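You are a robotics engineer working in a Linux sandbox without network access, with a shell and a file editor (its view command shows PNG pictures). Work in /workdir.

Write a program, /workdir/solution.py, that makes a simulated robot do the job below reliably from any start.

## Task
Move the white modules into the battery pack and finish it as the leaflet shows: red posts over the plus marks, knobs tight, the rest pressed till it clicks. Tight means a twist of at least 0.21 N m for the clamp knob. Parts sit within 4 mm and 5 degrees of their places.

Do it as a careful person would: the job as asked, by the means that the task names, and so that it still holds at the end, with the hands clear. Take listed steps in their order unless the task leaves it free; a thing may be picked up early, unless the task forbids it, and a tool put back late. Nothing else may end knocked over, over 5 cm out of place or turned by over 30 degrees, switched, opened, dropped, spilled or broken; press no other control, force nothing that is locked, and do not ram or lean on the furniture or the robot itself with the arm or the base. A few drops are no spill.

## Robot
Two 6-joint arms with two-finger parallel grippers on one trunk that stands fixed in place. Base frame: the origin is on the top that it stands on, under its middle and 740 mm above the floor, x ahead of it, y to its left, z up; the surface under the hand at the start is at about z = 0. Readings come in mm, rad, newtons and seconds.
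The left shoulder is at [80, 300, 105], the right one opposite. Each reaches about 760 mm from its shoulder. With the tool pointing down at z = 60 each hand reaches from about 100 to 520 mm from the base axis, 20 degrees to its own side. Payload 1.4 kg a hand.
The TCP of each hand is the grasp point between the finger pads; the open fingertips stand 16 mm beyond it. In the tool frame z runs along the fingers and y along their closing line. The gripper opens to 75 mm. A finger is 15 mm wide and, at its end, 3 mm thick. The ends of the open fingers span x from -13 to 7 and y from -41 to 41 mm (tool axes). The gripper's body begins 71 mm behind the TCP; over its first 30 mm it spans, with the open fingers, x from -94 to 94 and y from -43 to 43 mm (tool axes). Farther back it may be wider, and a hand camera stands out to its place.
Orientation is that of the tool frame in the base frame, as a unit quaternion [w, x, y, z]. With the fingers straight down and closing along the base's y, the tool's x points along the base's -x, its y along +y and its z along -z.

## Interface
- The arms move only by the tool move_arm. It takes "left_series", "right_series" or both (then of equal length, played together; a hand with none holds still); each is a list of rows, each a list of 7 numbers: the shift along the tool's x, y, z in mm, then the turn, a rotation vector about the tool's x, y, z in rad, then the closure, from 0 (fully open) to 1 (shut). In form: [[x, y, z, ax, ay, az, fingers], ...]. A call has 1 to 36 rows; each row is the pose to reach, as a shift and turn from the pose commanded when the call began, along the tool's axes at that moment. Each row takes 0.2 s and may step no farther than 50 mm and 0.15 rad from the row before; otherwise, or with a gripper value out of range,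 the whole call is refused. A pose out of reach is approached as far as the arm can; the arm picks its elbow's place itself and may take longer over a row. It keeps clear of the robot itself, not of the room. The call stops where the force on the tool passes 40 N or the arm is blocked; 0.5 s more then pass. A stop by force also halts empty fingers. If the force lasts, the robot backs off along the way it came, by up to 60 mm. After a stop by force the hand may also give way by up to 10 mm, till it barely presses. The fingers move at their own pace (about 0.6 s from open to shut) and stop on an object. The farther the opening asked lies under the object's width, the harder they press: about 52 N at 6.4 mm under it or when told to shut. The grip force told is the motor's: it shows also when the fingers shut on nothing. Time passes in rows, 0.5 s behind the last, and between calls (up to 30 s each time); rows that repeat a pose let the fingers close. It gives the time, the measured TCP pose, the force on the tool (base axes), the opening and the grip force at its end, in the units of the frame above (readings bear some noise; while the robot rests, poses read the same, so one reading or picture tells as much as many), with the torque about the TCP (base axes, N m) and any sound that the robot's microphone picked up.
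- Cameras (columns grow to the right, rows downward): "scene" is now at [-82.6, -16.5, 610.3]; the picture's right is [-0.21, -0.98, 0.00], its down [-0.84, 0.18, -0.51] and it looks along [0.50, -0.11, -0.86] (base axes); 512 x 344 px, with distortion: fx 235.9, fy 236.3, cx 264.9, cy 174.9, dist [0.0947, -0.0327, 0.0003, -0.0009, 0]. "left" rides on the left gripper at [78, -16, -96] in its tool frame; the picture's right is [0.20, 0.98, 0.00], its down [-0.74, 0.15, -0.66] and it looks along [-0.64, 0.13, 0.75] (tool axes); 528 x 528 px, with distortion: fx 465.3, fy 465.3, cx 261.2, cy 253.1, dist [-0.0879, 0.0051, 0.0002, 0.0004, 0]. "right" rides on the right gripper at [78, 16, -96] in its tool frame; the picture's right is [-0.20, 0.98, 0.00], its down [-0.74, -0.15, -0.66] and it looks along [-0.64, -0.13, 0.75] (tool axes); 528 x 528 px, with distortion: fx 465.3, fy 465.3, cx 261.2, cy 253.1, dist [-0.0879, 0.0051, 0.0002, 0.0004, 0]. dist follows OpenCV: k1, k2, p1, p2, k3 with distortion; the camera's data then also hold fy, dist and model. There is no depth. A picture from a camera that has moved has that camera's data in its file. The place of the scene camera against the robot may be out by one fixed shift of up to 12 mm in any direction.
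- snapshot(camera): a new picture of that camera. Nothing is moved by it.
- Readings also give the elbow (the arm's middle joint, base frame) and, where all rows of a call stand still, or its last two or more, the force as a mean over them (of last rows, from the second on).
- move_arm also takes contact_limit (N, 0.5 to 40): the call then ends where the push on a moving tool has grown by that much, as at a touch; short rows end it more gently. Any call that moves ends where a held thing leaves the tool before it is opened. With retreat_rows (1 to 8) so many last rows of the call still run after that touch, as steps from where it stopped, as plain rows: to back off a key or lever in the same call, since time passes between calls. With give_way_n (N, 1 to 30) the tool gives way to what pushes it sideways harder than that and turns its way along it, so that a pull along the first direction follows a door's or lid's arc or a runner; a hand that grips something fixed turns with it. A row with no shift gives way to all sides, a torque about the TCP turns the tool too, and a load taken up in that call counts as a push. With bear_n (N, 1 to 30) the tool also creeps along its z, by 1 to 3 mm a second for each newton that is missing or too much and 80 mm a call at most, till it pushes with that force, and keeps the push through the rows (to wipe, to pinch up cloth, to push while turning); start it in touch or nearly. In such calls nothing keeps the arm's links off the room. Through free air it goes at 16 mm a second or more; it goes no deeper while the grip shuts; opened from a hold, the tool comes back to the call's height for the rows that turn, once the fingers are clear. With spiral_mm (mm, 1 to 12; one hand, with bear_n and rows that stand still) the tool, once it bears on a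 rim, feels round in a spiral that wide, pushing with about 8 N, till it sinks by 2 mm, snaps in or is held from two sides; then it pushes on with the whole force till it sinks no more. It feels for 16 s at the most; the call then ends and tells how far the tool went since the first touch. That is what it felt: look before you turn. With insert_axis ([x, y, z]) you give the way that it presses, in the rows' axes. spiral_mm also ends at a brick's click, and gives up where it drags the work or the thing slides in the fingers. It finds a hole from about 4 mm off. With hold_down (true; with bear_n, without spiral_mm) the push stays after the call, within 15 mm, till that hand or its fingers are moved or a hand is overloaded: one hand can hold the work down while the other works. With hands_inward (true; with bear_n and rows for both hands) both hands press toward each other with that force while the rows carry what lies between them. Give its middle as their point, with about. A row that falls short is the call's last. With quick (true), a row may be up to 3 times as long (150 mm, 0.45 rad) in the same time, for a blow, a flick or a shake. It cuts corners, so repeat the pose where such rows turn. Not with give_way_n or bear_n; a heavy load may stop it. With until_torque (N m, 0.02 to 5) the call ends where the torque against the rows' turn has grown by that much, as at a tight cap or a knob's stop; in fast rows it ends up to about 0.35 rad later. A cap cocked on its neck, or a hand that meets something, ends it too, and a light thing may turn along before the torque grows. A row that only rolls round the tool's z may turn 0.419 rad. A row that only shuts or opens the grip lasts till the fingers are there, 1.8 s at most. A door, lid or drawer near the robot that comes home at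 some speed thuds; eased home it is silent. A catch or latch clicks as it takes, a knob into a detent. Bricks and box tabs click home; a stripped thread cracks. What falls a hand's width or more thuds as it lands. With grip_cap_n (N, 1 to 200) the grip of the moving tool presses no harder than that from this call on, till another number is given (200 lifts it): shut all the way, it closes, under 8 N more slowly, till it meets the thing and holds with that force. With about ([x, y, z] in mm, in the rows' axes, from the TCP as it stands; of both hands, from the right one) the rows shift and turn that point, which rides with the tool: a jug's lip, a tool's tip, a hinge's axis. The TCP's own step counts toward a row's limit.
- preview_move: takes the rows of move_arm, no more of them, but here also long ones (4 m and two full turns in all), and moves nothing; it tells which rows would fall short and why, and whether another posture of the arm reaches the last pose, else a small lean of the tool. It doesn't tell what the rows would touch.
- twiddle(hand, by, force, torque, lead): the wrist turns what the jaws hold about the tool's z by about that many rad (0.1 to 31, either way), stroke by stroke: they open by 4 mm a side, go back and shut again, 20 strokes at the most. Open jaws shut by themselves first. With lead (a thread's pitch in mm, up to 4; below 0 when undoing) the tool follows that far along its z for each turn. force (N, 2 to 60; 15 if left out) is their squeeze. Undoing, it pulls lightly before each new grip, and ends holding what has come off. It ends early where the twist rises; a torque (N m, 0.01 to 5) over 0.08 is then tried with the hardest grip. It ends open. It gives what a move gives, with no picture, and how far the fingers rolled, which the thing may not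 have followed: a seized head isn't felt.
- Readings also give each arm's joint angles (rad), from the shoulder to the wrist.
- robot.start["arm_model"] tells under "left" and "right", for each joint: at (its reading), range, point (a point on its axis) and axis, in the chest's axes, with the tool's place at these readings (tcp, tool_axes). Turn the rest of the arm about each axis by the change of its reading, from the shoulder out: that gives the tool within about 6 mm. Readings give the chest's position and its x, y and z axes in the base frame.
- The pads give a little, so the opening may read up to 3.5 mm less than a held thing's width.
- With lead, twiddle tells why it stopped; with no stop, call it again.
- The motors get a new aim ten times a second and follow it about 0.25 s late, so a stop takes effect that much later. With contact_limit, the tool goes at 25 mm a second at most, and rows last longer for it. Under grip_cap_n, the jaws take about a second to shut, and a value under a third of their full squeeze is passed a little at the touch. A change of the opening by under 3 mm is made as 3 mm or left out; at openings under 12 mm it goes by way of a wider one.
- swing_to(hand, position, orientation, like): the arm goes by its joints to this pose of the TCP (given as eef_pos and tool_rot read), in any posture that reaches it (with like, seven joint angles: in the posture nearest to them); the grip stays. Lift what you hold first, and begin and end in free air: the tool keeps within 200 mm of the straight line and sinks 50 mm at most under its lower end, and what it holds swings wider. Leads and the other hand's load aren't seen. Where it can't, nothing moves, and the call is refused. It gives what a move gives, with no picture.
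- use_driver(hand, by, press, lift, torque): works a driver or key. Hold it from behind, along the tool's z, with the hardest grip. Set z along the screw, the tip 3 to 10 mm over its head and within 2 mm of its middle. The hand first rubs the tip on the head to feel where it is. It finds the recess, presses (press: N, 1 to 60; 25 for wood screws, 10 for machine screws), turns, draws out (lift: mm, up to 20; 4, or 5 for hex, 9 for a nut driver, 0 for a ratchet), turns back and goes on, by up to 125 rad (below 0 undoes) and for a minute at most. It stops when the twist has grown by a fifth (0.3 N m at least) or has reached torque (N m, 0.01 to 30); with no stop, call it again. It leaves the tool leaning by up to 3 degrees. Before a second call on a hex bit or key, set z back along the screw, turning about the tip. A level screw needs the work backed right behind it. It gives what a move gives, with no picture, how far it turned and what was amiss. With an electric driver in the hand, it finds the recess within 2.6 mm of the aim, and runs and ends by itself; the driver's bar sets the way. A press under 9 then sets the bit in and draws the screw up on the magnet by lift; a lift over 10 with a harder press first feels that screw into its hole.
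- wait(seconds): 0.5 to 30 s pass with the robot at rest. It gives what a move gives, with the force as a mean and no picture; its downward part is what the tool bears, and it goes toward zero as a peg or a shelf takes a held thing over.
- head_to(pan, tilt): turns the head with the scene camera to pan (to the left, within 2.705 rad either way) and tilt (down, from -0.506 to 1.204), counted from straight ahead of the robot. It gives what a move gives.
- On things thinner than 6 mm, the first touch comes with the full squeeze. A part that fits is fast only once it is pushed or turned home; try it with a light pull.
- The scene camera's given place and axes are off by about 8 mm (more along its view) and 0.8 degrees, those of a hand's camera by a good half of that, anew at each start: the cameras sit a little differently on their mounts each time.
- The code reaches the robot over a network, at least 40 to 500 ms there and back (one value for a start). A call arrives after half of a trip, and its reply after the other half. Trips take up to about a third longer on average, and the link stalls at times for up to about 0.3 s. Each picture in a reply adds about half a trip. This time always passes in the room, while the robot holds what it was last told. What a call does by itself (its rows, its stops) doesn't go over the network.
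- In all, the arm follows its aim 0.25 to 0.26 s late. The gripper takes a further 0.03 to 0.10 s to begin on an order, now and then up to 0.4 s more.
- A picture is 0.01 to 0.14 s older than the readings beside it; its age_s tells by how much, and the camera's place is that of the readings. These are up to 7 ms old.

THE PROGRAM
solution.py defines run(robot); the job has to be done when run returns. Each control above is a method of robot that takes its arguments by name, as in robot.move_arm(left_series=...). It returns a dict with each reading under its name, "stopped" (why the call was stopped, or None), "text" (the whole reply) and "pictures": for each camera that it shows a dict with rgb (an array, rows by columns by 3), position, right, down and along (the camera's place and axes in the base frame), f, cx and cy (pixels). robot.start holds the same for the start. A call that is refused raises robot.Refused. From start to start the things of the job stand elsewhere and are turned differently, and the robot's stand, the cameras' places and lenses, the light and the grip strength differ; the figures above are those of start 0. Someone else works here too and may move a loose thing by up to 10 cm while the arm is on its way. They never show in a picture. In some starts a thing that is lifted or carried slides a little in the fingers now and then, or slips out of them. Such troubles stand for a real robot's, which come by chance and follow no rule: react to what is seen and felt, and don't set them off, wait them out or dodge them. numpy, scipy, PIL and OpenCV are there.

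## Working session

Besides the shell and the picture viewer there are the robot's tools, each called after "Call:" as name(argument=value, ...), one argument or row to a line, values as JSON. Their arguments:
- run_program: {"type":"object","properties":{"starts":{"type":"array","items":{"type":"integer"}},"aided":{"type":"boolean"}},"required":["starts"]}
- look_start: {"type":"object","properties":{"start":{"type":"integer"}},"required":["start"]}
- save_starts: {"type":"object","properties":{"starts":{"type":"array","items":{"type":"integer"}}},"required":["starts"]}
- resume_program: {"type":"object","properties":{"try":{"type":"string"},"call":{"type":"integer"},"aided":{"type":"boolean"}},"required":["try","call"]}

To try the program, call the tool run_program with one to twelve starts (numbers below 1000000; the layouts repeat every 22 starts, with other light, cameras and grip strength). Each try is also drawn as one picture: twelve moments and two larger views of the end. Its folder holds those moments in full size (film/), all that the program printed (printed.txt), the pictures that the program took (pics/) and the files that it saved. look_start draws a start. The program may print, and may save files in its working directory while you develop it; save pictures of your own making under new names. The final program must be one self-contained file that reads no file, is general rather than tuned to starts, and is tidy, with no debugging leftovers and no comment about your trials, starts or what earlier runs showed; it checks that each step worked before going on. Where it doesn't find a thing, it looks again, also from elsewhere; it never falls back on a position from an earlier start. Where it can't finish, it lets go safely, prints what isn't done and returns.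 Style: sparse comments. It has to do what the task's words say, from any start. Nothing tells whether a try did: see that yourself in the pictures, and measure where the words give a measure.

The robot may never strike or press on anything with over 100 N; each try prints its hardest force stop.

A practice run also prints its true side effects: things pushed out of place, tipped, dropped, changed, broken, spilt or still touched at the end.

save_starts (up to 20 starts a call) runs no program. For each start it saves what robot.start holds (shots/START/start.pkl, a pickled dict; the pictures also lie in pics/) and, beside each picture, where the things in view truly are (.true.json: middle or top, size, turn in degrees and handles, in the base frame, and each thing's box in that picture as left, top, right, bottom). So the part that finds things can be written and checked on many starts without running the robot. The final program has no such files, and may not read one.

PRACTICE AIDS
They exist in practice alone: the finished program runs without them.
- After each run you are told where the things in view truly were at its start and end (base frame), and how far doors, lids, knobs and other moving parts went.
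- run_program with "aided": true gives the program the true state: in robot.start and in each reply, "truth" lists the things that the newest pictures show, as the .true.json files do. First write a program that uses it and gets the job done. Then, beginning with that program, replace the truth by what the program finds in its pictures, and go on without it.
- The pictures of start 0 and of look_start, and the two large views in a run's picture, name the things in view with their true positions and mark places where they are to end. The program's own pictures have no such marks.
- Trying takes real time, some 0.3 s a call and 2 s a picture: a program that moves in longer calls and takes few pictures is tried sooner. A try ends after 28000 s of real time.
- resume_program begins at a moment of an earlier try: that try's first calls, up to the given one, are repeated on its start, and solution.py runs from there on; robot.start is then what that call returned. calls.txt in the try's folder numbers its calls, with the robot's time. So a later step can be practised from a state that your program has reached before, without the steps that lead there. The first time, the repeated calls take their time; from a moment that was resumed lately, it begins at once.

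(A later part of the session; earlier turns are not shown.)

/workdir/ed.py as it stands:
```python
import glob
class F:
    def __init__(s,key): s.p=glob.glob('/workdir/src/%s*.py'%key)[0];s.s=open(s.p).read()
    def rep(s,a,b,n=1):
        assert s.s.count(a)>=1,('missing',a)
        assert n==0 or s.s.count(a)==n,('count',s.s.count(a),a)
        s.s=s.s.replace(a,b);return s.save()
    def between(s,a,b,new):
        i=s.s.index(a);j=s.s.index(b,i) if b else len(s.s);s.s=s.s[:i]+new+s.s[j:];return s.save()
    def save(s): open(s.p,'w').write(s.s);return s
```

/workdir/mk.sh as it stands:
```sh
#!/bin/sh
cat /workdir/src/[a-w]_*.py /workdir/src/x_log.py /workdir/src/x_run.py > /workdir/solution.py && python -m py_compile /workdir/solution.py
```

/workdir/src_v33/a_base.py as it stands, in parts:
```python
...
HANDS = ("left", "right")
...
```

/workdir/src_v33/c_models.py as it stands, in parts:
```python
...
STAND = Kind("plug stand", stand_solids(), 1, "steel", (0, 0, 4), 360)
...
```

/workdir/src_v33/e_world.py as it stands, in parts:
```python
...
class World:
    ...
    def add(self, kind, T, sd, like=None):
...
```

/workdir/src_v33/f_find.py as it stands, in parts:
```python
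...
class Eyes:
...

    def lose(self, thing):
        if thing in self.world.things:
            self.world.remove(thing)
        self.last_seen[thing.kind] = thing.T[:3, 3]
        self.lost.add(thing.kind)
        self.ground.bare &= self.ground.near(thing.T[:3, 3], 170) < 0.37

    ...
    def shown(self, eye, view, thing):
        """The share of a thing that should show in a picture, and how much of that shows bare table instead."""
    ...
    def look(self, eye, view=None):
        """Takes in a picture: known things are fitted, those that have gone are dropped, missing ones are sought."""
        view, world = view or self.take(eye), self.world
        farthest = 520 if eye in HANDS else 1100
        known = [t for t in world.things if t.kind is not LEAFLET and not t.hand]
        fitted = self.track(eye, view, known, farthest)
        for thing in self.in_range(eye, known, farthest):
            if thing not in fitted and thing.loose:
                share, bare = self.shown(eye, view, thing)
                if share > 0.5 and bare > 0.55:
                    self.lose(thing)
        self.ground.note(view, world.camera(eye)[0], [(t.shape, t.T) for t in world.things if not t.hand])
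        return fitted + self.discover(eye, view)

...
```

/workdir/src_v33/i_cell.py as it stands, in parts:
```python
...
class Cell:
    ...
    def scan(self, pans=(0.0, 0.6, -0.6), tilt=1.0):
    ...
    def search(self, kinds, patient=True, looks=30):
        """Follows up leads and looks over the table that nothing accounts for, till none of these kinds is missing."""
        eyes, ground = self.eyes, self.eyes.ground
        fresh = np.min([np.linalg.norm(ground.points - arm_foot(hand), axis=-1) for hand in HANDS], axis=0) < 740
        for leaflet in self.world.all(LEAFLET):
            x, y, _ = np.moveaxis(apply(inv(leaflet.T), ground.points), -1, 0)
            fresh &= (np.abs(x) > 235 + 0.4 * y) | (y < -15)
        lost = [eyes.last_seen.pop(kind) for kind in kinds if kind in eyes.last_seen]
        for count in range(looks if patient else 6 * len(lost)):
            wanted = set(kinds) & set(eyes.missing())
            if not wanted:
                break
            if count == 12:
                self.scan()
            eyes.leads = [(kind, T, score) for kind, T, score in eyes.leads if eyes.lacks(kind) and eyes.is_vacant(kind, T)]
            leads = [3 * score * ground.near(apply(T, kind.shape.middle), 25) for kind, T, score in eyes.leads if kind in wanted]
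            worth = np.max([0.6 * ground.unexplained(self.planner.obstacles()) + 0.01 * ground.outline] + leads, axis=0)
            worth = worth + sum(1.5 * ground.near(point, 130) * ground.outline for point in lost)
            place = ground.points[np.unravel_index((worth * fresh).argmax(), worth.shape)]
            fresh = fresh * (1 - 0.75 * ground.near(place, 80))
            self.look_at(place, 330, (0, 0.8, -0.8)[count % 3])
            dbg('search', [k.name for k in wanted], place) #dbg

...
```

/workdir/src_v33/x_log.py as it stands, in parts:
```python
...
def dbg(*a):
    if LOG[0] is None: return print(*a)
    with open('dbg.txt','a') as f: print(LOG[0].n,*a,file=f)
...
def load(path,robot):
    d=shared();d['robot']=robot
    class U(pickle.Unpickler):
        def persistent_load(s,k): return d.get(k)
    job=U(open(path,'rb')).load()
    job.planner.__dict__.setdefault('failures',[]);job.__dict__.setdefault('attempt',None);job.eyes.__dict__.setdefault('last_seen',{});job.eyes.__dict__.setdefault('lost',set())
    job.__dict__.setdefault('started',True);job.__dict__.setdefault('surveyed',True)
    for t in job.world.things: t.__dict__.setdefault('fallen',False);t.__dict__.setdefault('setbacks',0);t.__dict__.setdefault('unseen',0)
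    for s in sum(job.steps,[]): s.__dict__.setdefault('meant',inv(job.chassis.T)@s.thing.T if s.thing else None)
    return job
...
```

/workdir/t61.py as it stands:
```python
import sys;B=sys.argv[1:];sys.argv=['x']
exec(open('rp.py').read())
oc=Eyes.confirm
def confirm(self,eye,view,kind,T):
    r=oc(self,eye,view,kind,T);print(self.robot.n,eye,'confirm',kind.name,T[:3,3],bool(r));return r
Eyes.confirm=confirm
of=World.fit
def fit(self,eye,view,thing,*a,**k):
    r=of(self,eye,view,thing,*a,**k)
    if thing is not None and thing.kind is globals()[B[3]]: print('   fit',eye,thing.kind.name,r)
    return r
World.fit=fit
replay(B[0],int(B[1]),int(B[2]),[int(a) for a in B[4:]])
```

View /workdir/v/m.png

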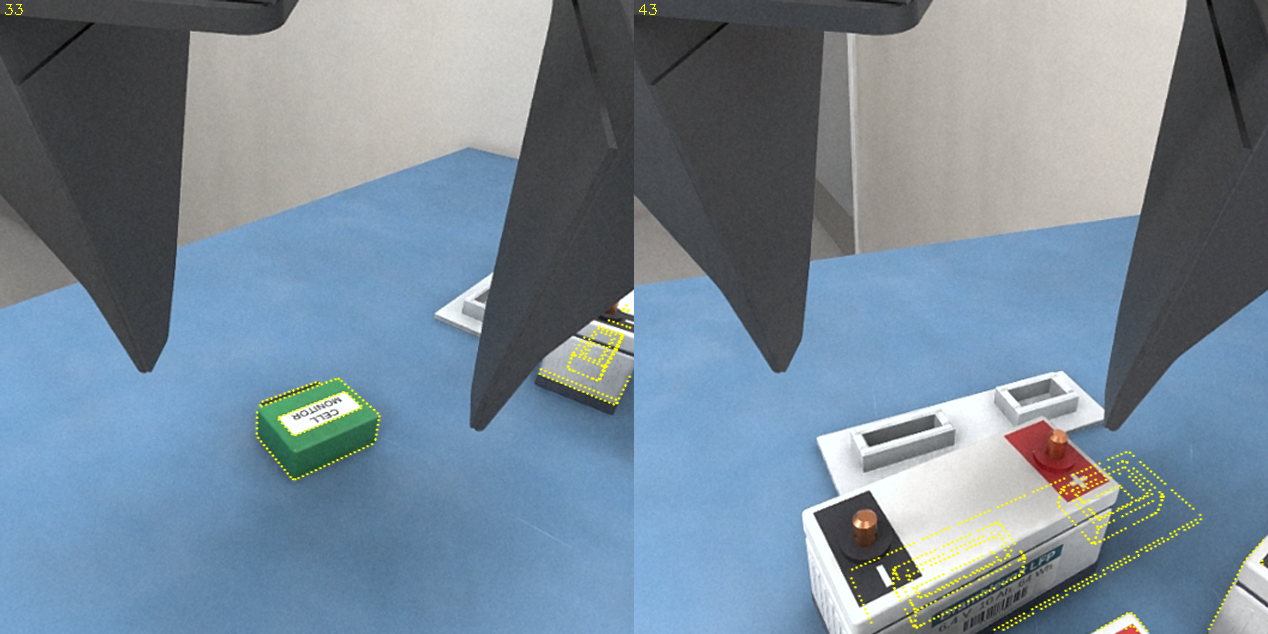

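```bash
cd /workdir && cat src/e_world.py
```

```text
# What is believed about the arms' errors, the cameras and the things: one Kalman filter.

TOLD_MOUNT = {"left": pose((78.3, -16.15, -95.4), rot((-0.5997, -0.4876, 1.3035))),
              "right": pose((78.1, 16.2, -97.9), rot((-0.5147, -0.6328, 1.6893)))}
OFFSET, FLEX, PLAY, BASE, SLACK, MOUNT = (slice(6 * k, 6 * k + 6) for k in range(6))
ARM_MEAN = np.concatenate([np.zeros(6), np.array([0, 0.04, -0.04, 0.42, 0.55, 0]) * DEG,
                           np.array([-0.18, -0.05, 0, -0.07, -0.13, -0.09]) * DEG, spread((0, 0, -1.3), (0, -1, 0)), np.zeros(12)])
ARM_SD = np.concatenate([np.array([0.7, 0.7, 0.7, 2.4, 1.6, 3.2]) * DEG, np.array([0, 0.05, 0.06, 0.15, 0.15, 0]) * DEG,
                         np.full(6, 0.06 * DEG), spread((9, 4, 2.5), (0.4, 0.5, 0)), spread(0.35, 0.09), spread(3.5, 0.3)])
ON_TABLE = spread((60, 60, 0.15), (0.1, 0.1, 15))
LYING = spread((60, 60, 0.8), (2.5, 2.5, 15))


class Thing:
    def __init__(self, kind, T, at):
        self.kind, self.shape, self.T, self.at = kind, kind.shape, T, at
        self.hand, self.width = None, 0.0
        self.loose, self.fallen, self.setbacks, self.unseen = kind.mass > 0, False, 0, 0

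    def __repr__(self):
        return self.kind.name


class Posture:
    """An arm as it is read: its joints, the way each moved last, the finger gap and the force that it exerts."""

    def __init__(self, hand):
        self.hand, self.q, self.way, self.gap, self.push = hand, np.zeros(6), np.zeros(6), 75.0, np.zeros(6)
        self.held = None
        self.seen_at = None

    def weight(self, frames):
        torque = own_weight(frames)
        if self.held:
            centre = apply(frames[-1] @ self.held.T, self.held.shape.middle)
            torque = torque + torque_of(frames, centre, np.array([0, 0, -9.81 * self.held.kind.mass]))
        return torque


class World:
    def __init__(self):
        self.arms = {hand: Posture(hand) for hand in HANDS}
        self.at = {"left": slice(0, 36), "right": slice(36, 72), "scene": slice(72, 78)}
        self.x = np.concatenate([ARM_MEAN, ARM_MEAN, np.zeros(6)])
        self.x[self.at["right"]][MOUNT][2] = 2.5
        self.P = np.diag(np.concatenate([ARM_SD, ARM_SD, spread(10, 0.7)]) ** 2)
        self.head, self.things, self.spare = None, [], []
        self.rng = np.random.default_rng(0)

    def all(self, kind):
        return [thing for thing in self.things if thing.kind is kind]

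    def add(self, kind, T, sd, like=None):
        if not self.spare:
            self.spare.append(slice(len(self.P), len(self.P) + 6))
            self.P = np.pad(self.P, (0, 6))
        thing = Thing(kind, T, self.spare.pop())
        self.things.append(thing)
        self.define(thing, T, sd, like)
        return thing

    def remove(self, thing):
        self.things.remove(thing)
        self.spare.append(thing.at)

    def define(self, thing, T, sd, like=None):
        """Sets a thing's pose anew; like, a pose and its derivatives, is what it stands or hangs on."""
        thing.T = T
        J = np.zeros((6, len(self.P)))
        if like is not None:
            J[:, :like[1].shape[1]] = lever(T[:3, 3] - like[0][:3, 3]) @ like[1]
        JP = J @ self.P
        self.P[thing.at], self.P[:, thing.at] = JP, JP.T
        self.P[thing.at, thing.at] = JP @ J.T + np.diag(sd ** 2)

    def loosen(self, at, sd, arm=np.zeros(3)):
        self.P[at, at] += lever(arm) @ np.diag(sd ** 2) @ lever(arm).T

    def shake(self, things, shift):
        """Allows for things having slid by that much on the table, all together."""
        J = np.zeros((len(self.P), 6))
        for thing in things:
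            J[thing.at] = lever(thing.T[:3, 3] - things[0].T[:3, 3]) * spread((shift, shift, 0), (0, 0, shift / 4))
        self.P += J @ J.T

    def attach(self, thing, hand, grasp):
        """Hands a thing over to the fingers, which centre it and square it up as they shut."""
        (T, JT), (W, JW) = self.tool(hand, True), self.place(thing)
        kept = np.array([1, 0, 1, 0, 1, 0])
        off = kept * difference(inv(T) @ W @ grasp.T, np.eye(4))
        J = kept[:, None] * (both_turned(T).T @ (lever(T[:3, 3] - W[:3, 3]) @ JW - JT))
        thing.hand, thing.width, self.arms[hand].held = hand, grasp.width, thing
        thing.setbacks = thing.unseen = 0
        self.define(thing, nudged(np.eye(4), off) @ inv(grasp.T), np.zeros(6), (np.eye(4), J))
        self.loosen(thing.at, spread((0.6, 0.4, 0.6), (0.7, 1.5, 0.7)), thing.T[:3, 3])

    def detach(self, thing, T, sd, like):
        self.arms[thing.hand].held, thing.hand = None, None
        self.define(thing, T, sd, like)

    def arm_pose(self, hand, q, way, derivatives=False):
        x, arm = self.x[self.at[hand]], self.arms[hand]
        weight = arm.weight(chain(hand, q)) - arm.push
        frames = chain(hand, q + x[OFFSET] + x[FLEX] * weight + x[PLAY] * way)
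        foot = pose(arm_foot(hand))
        base = nudged(foot, x[BASE]) @ inv(foot)
        T = nudged(base @ frames[-1], x[SLACK])
        if not derivatives:
            return T
        J, joints = np.zeros((6, len(self.P))), both_turned(base) @ jacobian(frames)
        J[:, self.at[hand]][:, :30] = np.hstack([joints, joints * weight, joints * way, lever(T[:3, 3] - foot[:3, 3]), np.eye(6)])
        return T, J

    def tool(self, hand, derivatives=False):
        return self.arm_pose(hand, self.arms[hand].q, self.arms[hand].way, derivatives)

    def joints_for(self, hand, T, way):
        """The readings at which the tool truly stands at T."""
        q = within_limits(self.rough_joints(hand, T)[0])
        for _ in range(2):
            q = reach(hand, T @ inv(self.arm_pose(hand, q, way)) @ fk(hand, q))
        return q

    def rough_joints(self, hand, tools):
        """Roughly the readings for one or many poses of the tool, and how far they stay inside the arm's limits."""
        x, foot = self.x[self.at[hand]], pose(arm_foot(hand))
        return ik(hand, foot @ inv(nudged(foot, x[BASE])) @ tools, x[OFFSET])

    def links(self, hand, q):
        return chain(hand, q + self.x[self.at[hand]][OFFSET])

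    def riding(self, hand, local, at):
        T, J = self.tool(hand, True)
        J = lever(T[:3, :3] @ local[:3, 3]) @ J
        J[:, at] += both_turned(T)
        return T @ local, J

    def mount(self, hand):
        return nudged(TOLD_MOUNT[hand], self.x[self.at[hand]][MOUNT])

    def camera(self, eye):
        if eye in HANDS:
            return self.riding(eye, self.mount(eye), slice(self.at[eye].stop - 6, self.at[eye].stop))
        J = np.zeros((6, len(self.P)))
        J[:, self.at[eye]] = np.eye(6)
        return nudged(self.head, self.x[self.at[eye]]), J

    def place(self, thing):
        if thing.hand:
            return self.riding(thing.hand, thing.T, thing.at)
        J = np.zeros((6, len(self.P)))
        J[:, thing.at] = np.eye(6)
        return thing.T, J

    def where(self, thing):
        return self.tool(thing.hand) @ thing.T if thing.hand else thing.T

    def robot_parts(self, eye=None):
        parts = [(TRUNK, np.eye(4))]
        for hand, arm in self.arms.items():
            parts.append((gripper_shape(round(arm.gap, 1)), self.tool(hand)))
            if hand != eye:
                parts += list(zip(LINKS, self.links(hand, arm.q)))
        return parts

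    def scene(self, eye):
        return [(thing.shape, self.where(thing)) for thing in self.things] + self.robot_parts(eye)

    def aim(self, eye, view):
        """Takes in where a camera stood for a picture."""
        if eye in HANDS:
            arm = self.arms[eye]
            arm.q = ik(eye, view.told @ inv(TOLD_MOUNT[eye]))[0]
            moved = 9.0 if arm.seen_at is None else np.abs(arm.q - arm.seen_at).max()
            keep, arm.seen_at = math.exp(-moved / 0.5 - 0.1 * (moved > 0.002)), arm.q
            at = slice(self.at[eye].start + SLACK.start, self.at[eye].start + SLACK.stop)
            self.x[at] *= keep
            self.P[at] *= keep
            self.P[:, at] *= keep
            self.loosen(at, ARM_SD[SLACK] * math.sqrt(1 - keep ** 2))
        else:
            if self.head is not None:
                self.loosen(self.at[eye], spread(8, 0.7) * angle_between(self.head, view.told))
            self.head = view.told

    def state(self):
        return self.x.copy(), [thing.T for thing in self.things]

    def set_state(self, state, change=None):
        self.x = state[0].copy() if change is None else state[0] + change[:len(self.x)]
        for thing, T in zip(self.things, state[1]):
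            thing.T = T if change is None else nudged(T, change[thing.at])

    def relative(self, eye, thing):
        """The pose of a thing (None: the eye's own gripper) in a camera's frame, and its derivatives."""
        C, JC = self.camera(eye)
        T, JT = self.place(thing) if thing else self.tool(eye, True)
        return C, inv(C) @ T, both_turned(C).T @ (JT - lever(T[:3, 3] - C[:3, 3]) @ JC)

    def sweep(self, view, edges, M, S):
        """The best change of pose M, of covariance S, by the colours beside the edges."""
        Q = apply(M, edges.points)
        values, vectors = np.linalg.eigh(S)
        L = vectors * np.sqrt(np.maximum(values, 0))
        moves = L[:3].T + np.cross(L[3:].T, (Q - M[:3, 3])[:, None])
        B = (moves[..., :2] - moves[..., 2:] * (Q[:, :2] / Q[:, 2:])[:, None]) * view.f / Q[:, None, 2:]
        values, vectors = np.linalg.eigh(np.einsum("nji,nki->jk", B, B) / len(B))
        pixels = np.sqrt(np.maximum(values, 1e-9))
        if pixels.max() < 1.8 or edges.telling.sum() < 6:
            return np.zeros(6), min(pixels.max(), 6.0)
        B = np.einsum("nji,jk->nik", B, vectors).astype(np.float32)
        guesses = self.rng.normal(size=(int(np.clip(20 * np.prod(np.maximum(1, pixels / 2.5)), 150, 5000)), 6)) * 1.3
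        guesses[0] = 0
        size = np.clip(0.12 * np.ptp(edges.uv, axis=0).min(), 1.5, 4.5)
        for gap, jitter in ((size, 3.0), (min(size, 3.0), 1.5), (min(size, 2.5), 0.0)):
            uv = edges.uv[:, None].astype(np.float32) + (B @ guesses.T.astype(np.float32)).transpose(0, 2, 1)
            best = guesses[np.argsort(0.004 * np.sum(guesses ** 2, axis=1) - edges.agreement(view, uv, gap))[:20]]
            guesses = np.vstack([best, np.repeat(best, 15, 0) + self.rng.normal(size=(300, 6)) * np.minimum(jitter / pixels, 0.5)])
        return L @ vectors @ best[0], 2.5

    def best_fit(self, eye, view, thing, doubts, arm):
        """Fits a thing under ever wider doubts, of which a wider one has to do clearly better; gives whether it fits."""
        state, P = self.state(), self.P
        best = (0.2, state, P)
        for level, doubt in enumerate(doubts):
            self.set_state(state)
            self.P = P.copy()
            self.loosen(thing.at, doubt, arm)
            merit = (self.fit(eye, view, thing, least=0.27, gate=45) or 0) - 0.11 * level
            best = max(best, (merit, self.state(), self.P), key=lambda option: option[0])
            if best[0] > 0.66 - 0.22 * level:
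                break
        self.set_state(best[1])
        self.P = best[2]
        self.last_merit = best[0] #dbg
        return best[2] is not P

    def fit(self, eye, view, thing, near=None, least=0.36, gate=30.0):
        """Fits a thing's edges in a picture; if the least share of them fits, takes the result in and gives its merit."""
        start, change = self.state(), np.zeros(len(self.P))
        index = self.things.index(thing) if thing else len(self.things) + 1 + (eye == "right") * (1 + len(LINKS))
        floor = np.diag((spread(0.12, 0.08) if eye in HANDS else spread(1.5, 0.8)) ** 2)
        C, M, H = self.relative(eye, thing)
        S = H @ self.P @ H.T + floor
        edges = Edges(view, C, self.scene(eye), index, step=5 if eye in HANDS else 2.5, most=220)
        if len(edges) < 8:
            return None
        searched = S
        if near is not None:
            N = both_turned(C).T @ np.diag(near ** -2.0) @ both_turned(C)
            searched = np.linalg.inv(np.linalg.inv(S) + N)
        offset, doubt = self.sweep(view, edges, M, searched)
        for sigma in (doubt, 1.2, 0.7) if doubt > 1.5 else (1.3, 0.7):
            pull = np.linalg.solve(S, offset)
            change = self.P @ H.T @ pull
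            self.set_state(start, change)
            C, M, H = self.relative(eye, thing)
            S, base = H @ self.P @ H.T + floor, H @ change
            edges = Edges(view, C, self.scene(eye), index, step=3.5 if eye in HANDS else 2, most=500)
            if len(edges) < 8:
                self.set_state(start)
                return None
            edges.search(view, math.ceil(2 * sigma + 1.5))
            offset = base + floor @ pull
            for wide in (1.5, 1, 1):
                moved = nudged(M, offset - base)
                Q, r, w = edges.errors(view, moved, wide * sigma)
                if thing is None:
                    w = w * (edges.points[:, 2] > -42) * edges.telling
                J = edges.jacobian(view, Q, moved[:3, 3])
                weighted = J.T * w * min(1, edges.length / 25) / (0.3 + 0.3 * sigma) ** 2
                A = weighted @ J
                offset = S @ np.linalg.solve(np.eye(6) + A @ S, A @ offset + weighted @ r)
        pull = np.linalg.solve(S, offset)
        faint = min(0.3, (0.4 * edges.telling.sum() + 4) / ((~edges.telling).sum() + 1))
        counted = np.where(edges.telling, 1.0, faint) * (True if thing else edges.points[:, 2] > -42)
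        share = float(counted @ w / (counted.sum() + 2))
        self.last_fit = dict(edges=edges, w=w, M=moved, surprise=float(pull @ offset), share=share) #dbg
        if share < least or pull @ offset > gate:
            self.set_state(start)
            return None
        PH = self.P @ H.T
        self.set_state(start, PH @ pull)
        self.P -= PH @ np.linalg.solve(np.eye(6) + A @ S, A) @ PH.T
        self.P = (self.P + self.P.T) / 2
        return share - 0.004 * pull @ offset
```

```bash
cd /workdir && cat src/j_job.py src/g_arm.py
```

```text
# Picking a part up and setting it down.

SLIDES = (spread((0.3, 0.1, 0.3), (0.2, 0.6, 0.2)), spread((4, 0.5, 4), (1, 6, 1)), spread((8, 1, 8), (2, 20, 2)))
SEATED = spread((0.4, 0.4, 0.3), (0.3, 0.3, 0.3))
TRIES = ((0, 0), (0, 0), (0, 0), (2, 0), (-2, 0), (0, 0), (0, 2), (0, -2), (4, 0), (-4, 0))
FINGERTIPS = np.array([(0, -20, 10), (0, 20, 10)])


def key_points(kind):
    """Points on a part's foot that have to meet their places."""
    reach = {FRAME: (STUD, 0), LINK: (BAY / 2, 0), MODULE: (25, 58), SPACER: (0, 47), MONITOR: (20, 0), PLUG: (15, 0)}.get(kind, (0, 0))
    return np.array([(s * reach[0], s * reach[1], 0) for s in BOTH])


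def heading(T):
    return yaw_of(T @ pose(R=ry(math.pi)))


def top_of(thing):
    return apply(thing.T, thing.shape.hull)[:, 2].max()


class Handler(Cell):
    def __init__(self, robot):
        super().__init__(robot)
        self.attempt = None

    @property
    def held(self):
        return next((thing for thing in self.world.things if thing.hand), None)

    def backed_off(self, hand, T, rise):
        """A pose that much higher, backed along the tool as far as the arm's reach allows."""
        back = -T[:3, 2] / max(-T[2, 2], 0.7)
        return self.planner.easiest(hand, [shifted(T, rise * (s * back + (1 - s) * Z)) for s in (1, 0.5, 0, 1.5)])

    def lift(self, hand, rise):
        arm = self.arms[hand]
        if self.planner.margin(hand, shifted(arm.tool, (0, 0, rise))) > 0.02:
            arm.move(shifted(arm.tool, (0, 0, rise)), 10, touching=True)
        else:
            arm.follow(rows_through(hand, [arm.posture.q, self.planner.raised(hand, arm.posture.q, arm.reading[2, 3] + rise + 6)]),
                       touching=True)

    def sees(self, hand, thing, view):
        """Whether a thing shows about where it is thought to be; it may have tipped or not have gone all the way in."""
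        self.eyes.look(hand, view)
        doubt = spread((4, 4, 2), (6, 6, 4) if thing.kind in (MONITOR, PLUG) or thing.fallen else (1.5, 1.5, 4))
        was = thing.T #dbg
        seen = thing in self.world.things and \
            self.world.best_fit(hand, view, thing, (0 * doubt, doubt), -thing.T[:3, :3] @ thing.shape.middle)
        if not seen or self.world.last_merit < 0.4 or angle_between(was, thing.T) > 3 * DEG or np.linalg.norm((was - thing.T)[:3, 3]) > 2.5: dbg('sees', seen, seen and '%.2f' % self.world.last_merit, mmdeg(difference(thing.T, was))) #dbg
        return seen

    def see_target(self, hand, thing, sd, surely=True):
        self.world.loosen(thing.at, sd)
        view = self.eyes.take(hand)
        if not self.sees(hand, thing, view) and (surely or thing not in self.world.things or self.eyes.shown(hand, view, thing)[0] > 0.4):
            self.eyes.lose(thing)
            raise Trouble(f"the {thing} is not where it was")

    def see_load(self, thing, others=()):
        """Fits the held thing, which may have slid, and the things that it is to meet; gives those of them that fit."""
        hand, helper = thing.hand, self.arms[thing.hand].other.hand
        if not self.arms[hand].holds(thing.width):
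            raise Slip(f"the {thing} has slipped")
        view = self.eyes.take(hand)
        was = thing.T #dbg
        seen = self.world.best_fit(hand, view, thing, SLIDES, thing.T[:3, 3])
        if self.world.last_merit < 0.4 or np.linalg.norm(apply(thing.T, thing.shape.middle) - apply(was, thing.shape.middle)) > 2.5 or angle_between(was, thing.T) > 3 * DEG: dbg('load %.2f' % self.world.last_merit, mmdeg(difference(thing.T, was))) #dbg
        fitted = self.eyes.track(hand, view, others)
        if helper not in self.parked:
            was = inv(self.chassis.T) @ self.world.where(thing) #dbg
            view = self.eyes.take(helper)
            self.eyes.track(helper, view, others)
            seen |= self.world.best_fit(helper, view, thing, SLIDES, thing.T[:3, 3])
            dbg('helper %.2f' % self.world.last_merit, mmdeg(difference(inv(self.chassis.T) @ self.world.where(thing), was))) #dbg
        thing.unseen = 0 if seen else thing.unseen + 1
        return fitted

    def bring_helper(self, thing):
        """Sets the other hand's camera where it sees the held thing from another side."""
        helper = self.arms[thing.hand].other.hand
        points = apply(self.world.where(thing), key_points(thing.kind))
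        target = min(points, key=lambda point: np.linalg.norm(point - arm_foot(helper)))
        across = math.atan2(*self.world.tool(thing.hand)[1::-1, 1]) - math.atan2(*(target - arm_foot(helper))[1::-1])
        T = self.planner.view_pose(helper, target, 230, wrap(across, math.pi))
        if T is not None:
            self.parked.discard(helper)
            with contextlib.suppress(NoWay):
                self.go(helper, self.arms[helper].joints_for(T))

    def take_hold(self, thing, hand, grasp):
        arm = self.take_up(hand)

        def tool_at(rise=0.0):
            return self.backed_off(hand, thing.T @ grasp.entry, rise)

        self.attempt = (hand, tool_at())
        gap = self.planner.opening(hand, tool_at(), grasp.span, self.planner.obstacles(without=thing))[0]
        dbg('pick', thing, hand, 'lean %.0f gap %.0f' % (math.acos(-tool_at()[2, 2]) / DEG, gap), thing.T[:3, 3], '' if grasp in thing.kind.grasps else 'MAKESHIFT %s %.0f' % (apply(grasp.T, (0, 0, 10)), angle_between(grasp.T, grasp.entry) / DEG)) #dbg
        depth = top_of(thing) - apply(tool_at(), (0, 0, 16))[2]
        arm.closure = 1 - gap / FULL_GAP
        self.travel(hand, tool_at(depth + 35))
        self.see_target(hand, thing, spread((2, 2, 0), (0, 0, 2)), surely=False)
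        arm.move(tool_at(depth + 6))
        self.see_target(hand, thing, spread((0.5, 0.5, 0), (0, 0, 0.5)))
        arm.settle(tool_at(depth + 6), FINGERTIPS, 0.3 * (gap - grasp.span), 3)
        arm.move(tool_at(), 10)
        self.eyes.track(hand, self.eyes.take(hand), [thing])
        if arm.miss(tool_at(), FINGERTIPS) > 7 or not arm.settle(tool_at(), FINGERTIPS, 1.3, 3) < 4:
            raise Trouble(f"the fingers do not get round the {thing}")
        off = mmdeg(difference(inv(tool_at()) @ arm.tool, np.eye(4))) #dbg
        arm.grip(0)
        dbg('at grasp', off, 'gap', arm.posture.gap, grasp.width) #dbg

    def draw_nearer(self, thing, hand, grasp, shift):
        arm = self.arms[hand]
        self.take_hold(thing, hand, grasp)
        before = arm.tool
        arm.move(shifted(before, shift), 8, touching=True)
        arm.grip(min(grasp.span + 14, FULL_GAP))
        thing.T = shifted(thing.T, (arm.tool - before)[:3, 3] * (1, 1, 0))
        arm.move(shifted(arm.tool, 55 * -arm.tool[:3, 2]), 10, touching=True)
        self.see_target(hand, thing, spread((12, 12, 0), (0, 0, 12)))

    def pick(self, thing, hand, grasp):
        arm, world, rise = self.arms[hand], self.world, self.planner.clear_rise(thing, thing.T)
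        self.take_hold(thing, hand, grasp)
        if not arm.holds(grasp.width):
            world.loosen(thing.at, spread((4, 4, 0), (0, 0, 6)))
            raise Trouble(f"the {thing} was missed")
        world.attach(thing, hand, grasp)
        if grasp not in thing.kind.grasps:
            world.loosen(thing.at, spread((2, 0.5, 2), (3, 4, 3)), thing.T[:3, 3])
            thing.setbacks, rise = 1, rise + 15
        self.lift(hand, rise)
        self.see_load(thing)

    def height_over(self, thing, stop):
        return apply(inv(stop.pose()) @ self.world.where(thing), key_points(thing.kind))[:, 2].max()

    def enter(self, thing, stop, has_entered):
        """Lowers the held thing onto a stop, looking and aiming anew till it has gone in."""
        hand, world = thing.hand, self.world
        arm = self.take_up(hand)
        beside = [stop.base] + [t for t in world.things if stop.seat and t.kind.mass and not t.loose] if stop.base else []

        def tool_at(rise):
            return stop.pose(rise) @ inv(thing.T)

        def hover():
            self.travel(hand, tool_at(self.planner.clear_rise(thing, stop.pose()) + 8))
            return self.see_load(thing, beside)

        def off(): #dbg
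            return mmdeg(difference(inv(stop.pose()) @ world.where(thing), np.eye(4))) #dbg
        dbg('put', thing, stop.seat and stop.seat.local[:3, 3], 'lean %.0f' % (math.acos(-tool_at(0)[2, 2]) / DEG), stop.pose()[:3, 3]) #dbg
        self.attempt = (hand, tool_at(0))
        world.shake(beside, 0.7)
        if not hover() and beside:
            dbg('BASE NOT SEEN') #dbg
            self.regain(beside)
            hover()
        arm.push_at = apply(thing.T, thing.shape.middle)
        for attempt, (ahead, aside) in enumerate(TRIES):
            if self.planner.margin(hand, tool_at(0)) < 0.01 or self.planner.opening(hand, tool_at(0), thing.width, self.planner.obstacles())[1] < -2:
                raise Trouble(f"the {thing} has shifted in the fingers")
            aim = rz(heading(arm.tool)) @ (ahead, aside, 0)
            arm.move(shifted(tool_at(stop.mouth + 5), aim), 10)
            if attempt == (0 if thing.kind is FRAME or stop.cost or thing.kind is PLUG and stop.base or thing.unseen else 1):
                self.bring_helper(thing)
            self.see_load(thing, beside)
            if stop.base and thing.unseen > 2:
                raise Trouble(f"the {thing} does not hang as it should")
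            if stop.base:
                arm.settle(shifted(tool_at(stop.mouth + 3), aim), apply(thing.T, key_points(thing.kind)), 0.8)
            over = off() #dbg
            arm.sounds.clear()
            arm.move(shifted(tool_at(-1), aim), 6, push=3)
            dbg('over', over, 'down', off(), arm.sounds) #dbg
            if has_entered():
                return
        raise Trouble(f"the {thing} does not go in")

    def put(self, thing, stop):
        self.enter(thing, stop, lambda: not stop.base or self.height_over(thing, stop) < min(stop.mouth - 3, 8))
        self.let_go(thing, stop)
        if thing.unseen:
            self.eyes.lose(thing)

    def let_go(self, thing, stop):
        hand, world = thing.hand, self.world
        arm = self.take_up(hand)
        gap = self.planner.opening(hand, arm.tool, thing.width, self.planner.obstacles())[0]
        if stop.seat:
            world.detach(thing, stop.pose(), SEATED, world.place(stop.base))
            thing.loose = False
        elif stop.base:
            world.detach(thing, stop.pose(), 2 * SEATED, world.place(stop.base))
        else:
            off = difference(world.where(thing), stop.pose()) * (1, 1, 0, 0, 0, 1)
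            world.detach(thing, nudged(stop.pose(), off), spread((2, 2, 0.3), (0.5, 0.5, 2)), world.place(thing))
        arm.relax()
        arm.grip(gap)
        arm.move(self.backed_off(hand, arm.tool, top_of(thing) - apply(arm.tool, (0, 0, 16))[2] + 25), 10)

    def recover(self):
        """After a mishap: finds out what the hands still hold, and lifts them clear."""
        for hand, arm in self.arms.items():
            thing = arm.posture.held
            if hand in self.parked:
                continue
            if thing and not arm.holds(thing.width):
                self.world.detach(thing, self.world.where(thing), SEATED, None)
                self.eyes.lose(thing)
            with contextlib.suppress(Trouble):
                if arm.push:
                    arm.relax()
                if arm.closure == 1 and not arm.posture.held:
                    arm.grip(arm.posture.gap + 12)
                load = arm.posture.held
                lowest = apply(self.world.where(load), load.shape.hull)[:, 2].min() if load else arm.tool[2, 3] - 16
                if lowest < 115:
                    self.lift(hand, 125 - lowest)


# Driving an arm: its joints are soft and stick, so each is led by what it is expected to trail.

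STIFFNESS = np.array([80.0, 80.0, 80.0, 10.0, 10.0, 10.0])
LEAD = np.array([0.0, 0.0, 0.0, 0.6, 0.6, 0.5])
AIM_NOISE = spread(0.55, 0.115)
FULL_GAP = 75.0


class Trouble(Exception):
    pass


class NoWay(Trouble):
    pass


class Slip(Trouble):
    pass


class Missing(Trouble):
    pass


class Lag:
    """Learns how far each joint rests short of its command, by its load and the way it moved last."""

    def __init__(self):
        self.x = np.zeros((6, 6))
        self.x[:, 2] = np.array([0.45, 0.9, 1.1, 1.35, 1.05, 0.75]) * DEG
        self.x[1:3, 3] = 0.02 * DEG
        sd = np.column_stack([np.full(6, 0.25), 3 / STIFFNESS, [0.15, 0.35, 0.35, 0.35, 0.3, 0.25], 3 / STIFFNESS,
                              np.full(6, 0.1), np.full(6, 0.08)]) * DEG
        self.local = sd[:, 4:]
        self.P = np.array([np.diag(row ** 2) for row in sd])
        self.at = np.zeros(6)

    @staticmethod
    def terms(weight, way):
        return np.column_stack([np.ones(6), weight, way, way * np.abs(weight), np.ones(6), way])

    def expected(self, weight, way):
        return np.sum(self.x * self.terms(weight, way), axis=1)

    def learn(self, q, weight, way, lag, noise):
        keep, self.at = math.exp(-np.abs(q - self.at).max() / 0.6 - 0.02), q
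        fade = np.array([1, 1, 1, 1, keep, keep])
        self.x *= fade
        self.P *= np.outer(fade, fade)
        self.P[:, [4, 5], [4, 5]] += self.local ** 2 * (1 - keep ** 2)
        for j in np.flatnonzero(way):
            h = self.terms(weight, way)[j]
            gain, miss = self.P[j] @ h, lag[j] - h @ self.x[j]
            variance = h @ gain + noise[j]
            variance *= max(1.0, abs(miss) / (2 * math.sqrt(variance)))
            self.x[j] += gain * miss / variance
            self.P[j] -= np.outer(gain, gain) / variance


def eased(count):
    t = np.arange(1, count + 1) / count
    return t * t * (3 - 2 * t)


def ways_along(path):
    """The way in which each joint is to be led in each row of a path, and how far it goes after its last turn."""
    way, extreme, turn, ways = np.zeros(6), path[0], path[0], []
    for q in list(path[2:]) + [path[-1]]:
        moved = q - extreme
        turning = (np.abs(moved) > 0.06 * DEG) & (np.sign(moved) != way)
        way, turn = np.where(turning, np.sign(moved), way), np.where(turning, extreme, turn)
        extreme = np.where(moved * way > 0, q, extreme)
        ways.append(way)
    return np.array(ways), np.where(turn == path[0], np.inf, np.abs(extreme - turn))


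class Arm:
    def __init__(self, robot, world, hand):
        self.robot, self.world, self.hand = robot, world, hand
        self.posture, self.lag = world.arms[hand], Lag()
        self.closure, self.push, self.push_at = 0.0, 0.0, np.zeros(3)
        self.sounds, self.other, self.adrift = [], None, False
        self.read(robot.start)
        self.command = self.reading

    def read(self, reply):
        self.reading = pose(reply[self.hand + "_eef_pos"], from_quat(reply[self.hand + "_tool_rot"]))
        self.posture.q = ik(self.hand, self.reading)[0]
        self.posture.gap = float(reply[self.hand + "_finger_gap"])
        self.torque = np.array(reply[self.hand + "_torque"], float)

    def call(self, name, **arguments):
        reply = getattr(self.robot, name)(**arguments)
        self.read(reply)
        self.other.read(reply)
        if reply.get("heard"):
            self.sounds.append(str(reply["heard"]))
        for arm in (self, self.other) if reply.get("stopped") else ():
            arm.command, arm.adrift = arm.reading, True
        return reply

    def heard(self, *words):
        return any(word in sound for sound in self.sounds for word in words)

    @property
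    def tool(self):
        return self.world.tool(self.hand)

    def anchor(self):
        """Makes the commanded pose a known one; a stop of either arm leaves it unknown."""
        self.push, self.posture.push = 0.0, np.zeros(6)
        T = fk(self.hand, self.led(self.posture.q, np.zeros(6), 0.0)[0])
        self.adrift = True
        with contextlib.suppress(self.robot.Refused):
            if not self.call("swing_to", hand=self.hand, position=T[:3, 3].tolist(), orientation=to_quat(T[:3, :3]),
                             like=joints_as_read(self.hand, self.posture.q))["stopped"]:
                self.command, self.adrift = T, False

    def led(self, q, way, push):
        """The command under which the joints rest at q, pushing down with that force."""
        frames = chain(self.hand, q)
        own, weight = own_weight(frames), self.posture.weight(frames)
        exerted = torque_of(frames, apply(frames[-1], self.push_at), np.array([0, 0, -push]))
        return q + self.lag.expected(weight, way) + (exerted + own - weight) / STIFFNESS, weight, exerted

    def send(self, commands, **limits):
        """Gives True where one of the limits has ended the move."""
        poses = [self.command]
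        for target in commands:
            T = fk(self.hand, within_limits(target, 0.005))
            parts = int(max(np.linalg.norm(T[:3, 3] - poses[-1][:3, 3]) / 46, angle_between(T, poses[-1]) / 0.135)) + 1
            poses += [blend(poses[-1], T, k / parts) for k in range(1, parts + 1)]
        for first in range(1, len(poses), 36):
            steps = [inv(self.command) @ T for T in poses[first:first + 36]]
            rows = [[*D[:3, 3].tolist(), *rotvec(D[:3, :3]).tolist(), self.closure] for D in steps]
            reply = self.call("move_arm", **{self.hand + "_series": rows}, **limits)
            if reply["stopped"] or any("out of reach" in key for key in reply):
                self.command = self.reading
                self.anchor()
            else:
                self.command = poses[first:first + 36][-1]
            if reply["stopped"] and limits:
                return True
            if reply["stopped"]:
                raise (Slip if "left the tool" in reply["stopped"] else Trouble)(reply["stopped"].split(";")[0])
        return False

    def follow(self, path, push=0.0, touching=False, **limits):
        """Takes the joints through a path of readings, while the downward push goes over to that force."""
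        if self.adrift and not self.push:
            self.anchor()
        count = max(len(path), math.ceil(abs(push - self.push) / 4))
        path = np.array([self.posture.q] + list(path) + [path[-1]] * (count - len(path) + 2))
        pushes = self.push + (push - self.push) * np.minimum(np.arange(1, len(path)) / count, 1)
        ways, run = ways_along(path)
        commands = [self.led(q, way, force)[0] + LEAD * step
                    for q, way, force, step in zip(path[1:], ways, pushes, np.diff(path, axis=0))]
        resting, weight, exerted = self.led(path[-1], np.zeros(6), push)
        touching = touching or push or self.push
        self.push, self.posture.push = push, exerted
        if self.send(commands + ([] if push else [resting]), **limits):
            return True
        self.posture.way = np.where(ways[-1] != 0, ways[-1], self.posture.way)
        if not touching:
            if np.linalg.norm(fk(self.hand, path[-1])[:3, 3] - self.reading[:3, 3]) > 22:
                self.relax()
                raise Trouble(f"the {self.hand} arm is held up")
            LAGS.append((self.hand, self.posture.held and (self.posture.held.kind.name, apply(self.posture.held.T, self.posture.held.shape.middle)), path[-1], self.posture.q, ways[-1], run, self.led(path[-1], ways[-1], 0)[0], len(path))) #dbg
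            inverse = np.linalg.pinv(jacobian(chain(self.hand, path[-1])))
            lag = self.lag.expected(weight, ways[-1]) + path[-1] - self.posture.q
            self.lag.learn(path[-1], weight, ways[-1] * (run > 0.5 * DEG), lag, inverse ** 2 @ AIM_NOISE ** 2 + (0.05 * DEG) ** 2)
        return False

    def joints_for(self, T):
        return self.world.joints_for(self.hand, T, self.posture.way)

    def line(self, A, B, step=20.0):
        count = math.ceil(1.5 * max(np.linalg.norm(B[:3, 3] - A[:3, 3]) / step, angle_between(A, B) / 0.08))
        return [self.joints_for(blend(A, B, s)) for s in eased(max(count, 3))]

    def move(self, T, step=20.0, **how):
        return self.follow(self.line(self.tool, T, step), **how)

    def miss(self, T, points):
        """How far points that ride with the tool are from their places at pose T; height counts for less."""
        return float(np.linalg.norm((apply(self.tool, points) - apply(T, points)) * (1, 1, 0.5), axis=1).max())

    def settle(self, T, points, within, tries=5):
        for attempt in range(tries):
            if self.miss(T, points) < within * (1 + 0.15 * attempt):
                break
            self.move(T, 10)
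        return self.miss(T, points)

    def relax(self):
        self.follow([self.posture.q], touching=True)

    def holds(self, width):
        return self.closure == 1 and -5 < self.posture.gap - width < 4.5

    def grip(self, gap):
        self.closure = float(np.clip(1 - gap / FULL_GAP, 0, 1))
        self.call("move_arm", **{self.hand + "_series": [[0.0] * 6 + [self.closure]]})
```

```bash
cd /workdir && export OMP_NUM_THREADS=1 OPENBLAS_NUM_THREADS=1 && cat > e2.py <<'E'
from ed import F
F('e').rep("self.loose, self.fallen, self.setbacks, self.unseen = kind.mass > 0, False, 0, 0","self.loose, self.fallen = kind.mass > 0, False\n        self.support = self.setbacks = self.unseen = 0")
F('f').rep("""            if thing not in fitted and thing.loose:
                share, bare = self.shown(eye, view, thing)
                if share > 0.5 and bare > 0.55:
                    self.lose(thing)
""","""            if thing in fitted:
                thing.support = min(thing.support + (eye in HANDS), 3)
            elif thing.loose or thing.kind is STAND:
                share, bare = self.shown(eye, view, thing)
                thing.support -= eye in HANDS and share > 0.6
                if share > 0.5 and bare > 0.55:
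                    self.lose(thing)
                elif thing.support < 0:
                    dbg('DISPROVED', thing, thing.T[:3, 3]) #dbg
                    self.lose(thing, fallen=False)
""")
F('f').rep("""    def lose(self, thing):
""","""    def lose(self, thing, fallen=True):
""")
F('f').rep("""        self.lost.add(thing.kind)
""","""        self.lost |= {thing.kind} if fallen else set()
""")
F('i').rep("""            if count == 12:
                self.scan()
""","""            if count == 12:
                eyes.lost |= wanted
                self.scan()
""")
F('x_log').rep("t.__dict__.setdefault('unseen',0)","t.__dict__.setdefault('unseen',0);t.__dict__.setdefault('support',1)")
E
python e2.py && ./mk.sh && python t61.py 034_start46 0 44 STAND | tail -8; sed -n '/^77[0-9] /,/^80[5-9] /p' runs/034_start47/dbg.txt | cut -c1-170; echo; sed -n '/^7[01][0-9] /,/^75[0-9] /p' runs/034_start53/dbg.txt | cut -c1-170
```

```text
   fit left plug stand None
43 DISPROVED plug stand [354.53 601.22  -0.  ]
43 left confirm module [310.99 598.85   0.  ] True
   fit left plug stand 0.7091530859774122
43 left confirm plug stand [361.8  686.18   0.  ] True
43 search ['module'] [350. 680.   0.]
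43 costs [0.2, 17.8, 0.0, 0.1]
43 pick module left lean 0 gap 70 [279.88 508.84  -0.02] 
776 at grasp [-0.2 -0.2 0.7 | 0.3 0.3 -0.3] gap 41.2 42.1
778 ---
778 put service plug [ 75. -94.  12.] lean 48 [243.8 -18.   11.8]
785 helper 0.43 [0.2 0.0 0.6 | 0.2 -0.1 0.1]
787 over [0.3 -0.5 12.5 | 0.0 -0.1 0.0] down [0.7 -0.5 6.9 | 1.5 -0.1 0.4] []
788 press 8 [235.3 -18.   41.8] []
789 press 12 [234.9 -17.9  41.2] []
790 press 16 [234.9 -18.2  40.6] []
791 STOPPED stopped in row 2 (right hand): the force on the tool passed its limit at 40 N (the readings are from after the stop)
792 TROUBLE stopped in row 2 (right hand): the force on the tool passed its limit at 40 N (the readings are from after the stop)
793 ---
795 put service plug None lean 41 [ 293.3 -233.4   12.9]
801 over [1.3 -5.6 -1.0 | -0.2 -0.4 -0.0] down [-2.8 1.9 2.1 | 0.2 -0.4 0.8] []
804 ---
804 costs [2.5]
805 pick service plug left lean 48 gap 62 [ 290.  -234.8   12.9] 

703 over [-0.3 -4.6 1.7 | 0.4 0.1 0.0] down [1.9 1.6 -3.2 | -0.5 -0.0 -0.5] []
706 ---
706 costs [2.4]
708 pick service plug right lean 42 gap 62 [165.1 -53.4  12.9] 
716 at grasp [0.4 0.1 -0.5 | -0.1 0.1 -0.4] gap 41.0 42.1
718 ---
718 put service plug [ 75. -94.  12.] lean 46 [264.7   6.8  11.7]
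725 helper 0.45 [0.0 -3.5 1.1 | -4.1 -0.0 1.0]
727 over [0.2 0.2 12.2 | -0.1 -0.1 -0.0] down [-0.8 -1.0 8.1 | 1.9 0.1 0.3] []
728 press 8 [256.5   8.   45.7] []
729 press 12 [257.    7.5  43.7] []
730 STOPPED stopped in row 3 (right hand): the force on the tool passed its limit at 40 N (the readings are from after the stop)
731 TROUBLE stopped in row 3 (right hand): the force on the tool passed its limit at 40 N (the readings are from after the stop)
732 ---
734 put service plug None lean 42 [ 333.4 -243.3   12.9]
739 load 0.20 [0.0 0.0 0.0 | 0.0 0.0 0.0]
740 over [-1.8 -4.4 -1.6 | 0.2 0.0 0.4] down [-2.1 0.5 -0.6 | -0.5 -0.3 0.4] []
743 ---
745 search ['service plug'] [ 330. -240.    0.]
745 costs [2.9]
746 pick service plug left lean 43 gap 62 [ 333.2 -245.3   12. ] 
755 at grasp [0.9 0.7 -0.9 | 0.1 0.2 -0.0] gap 41.0 42.1
```

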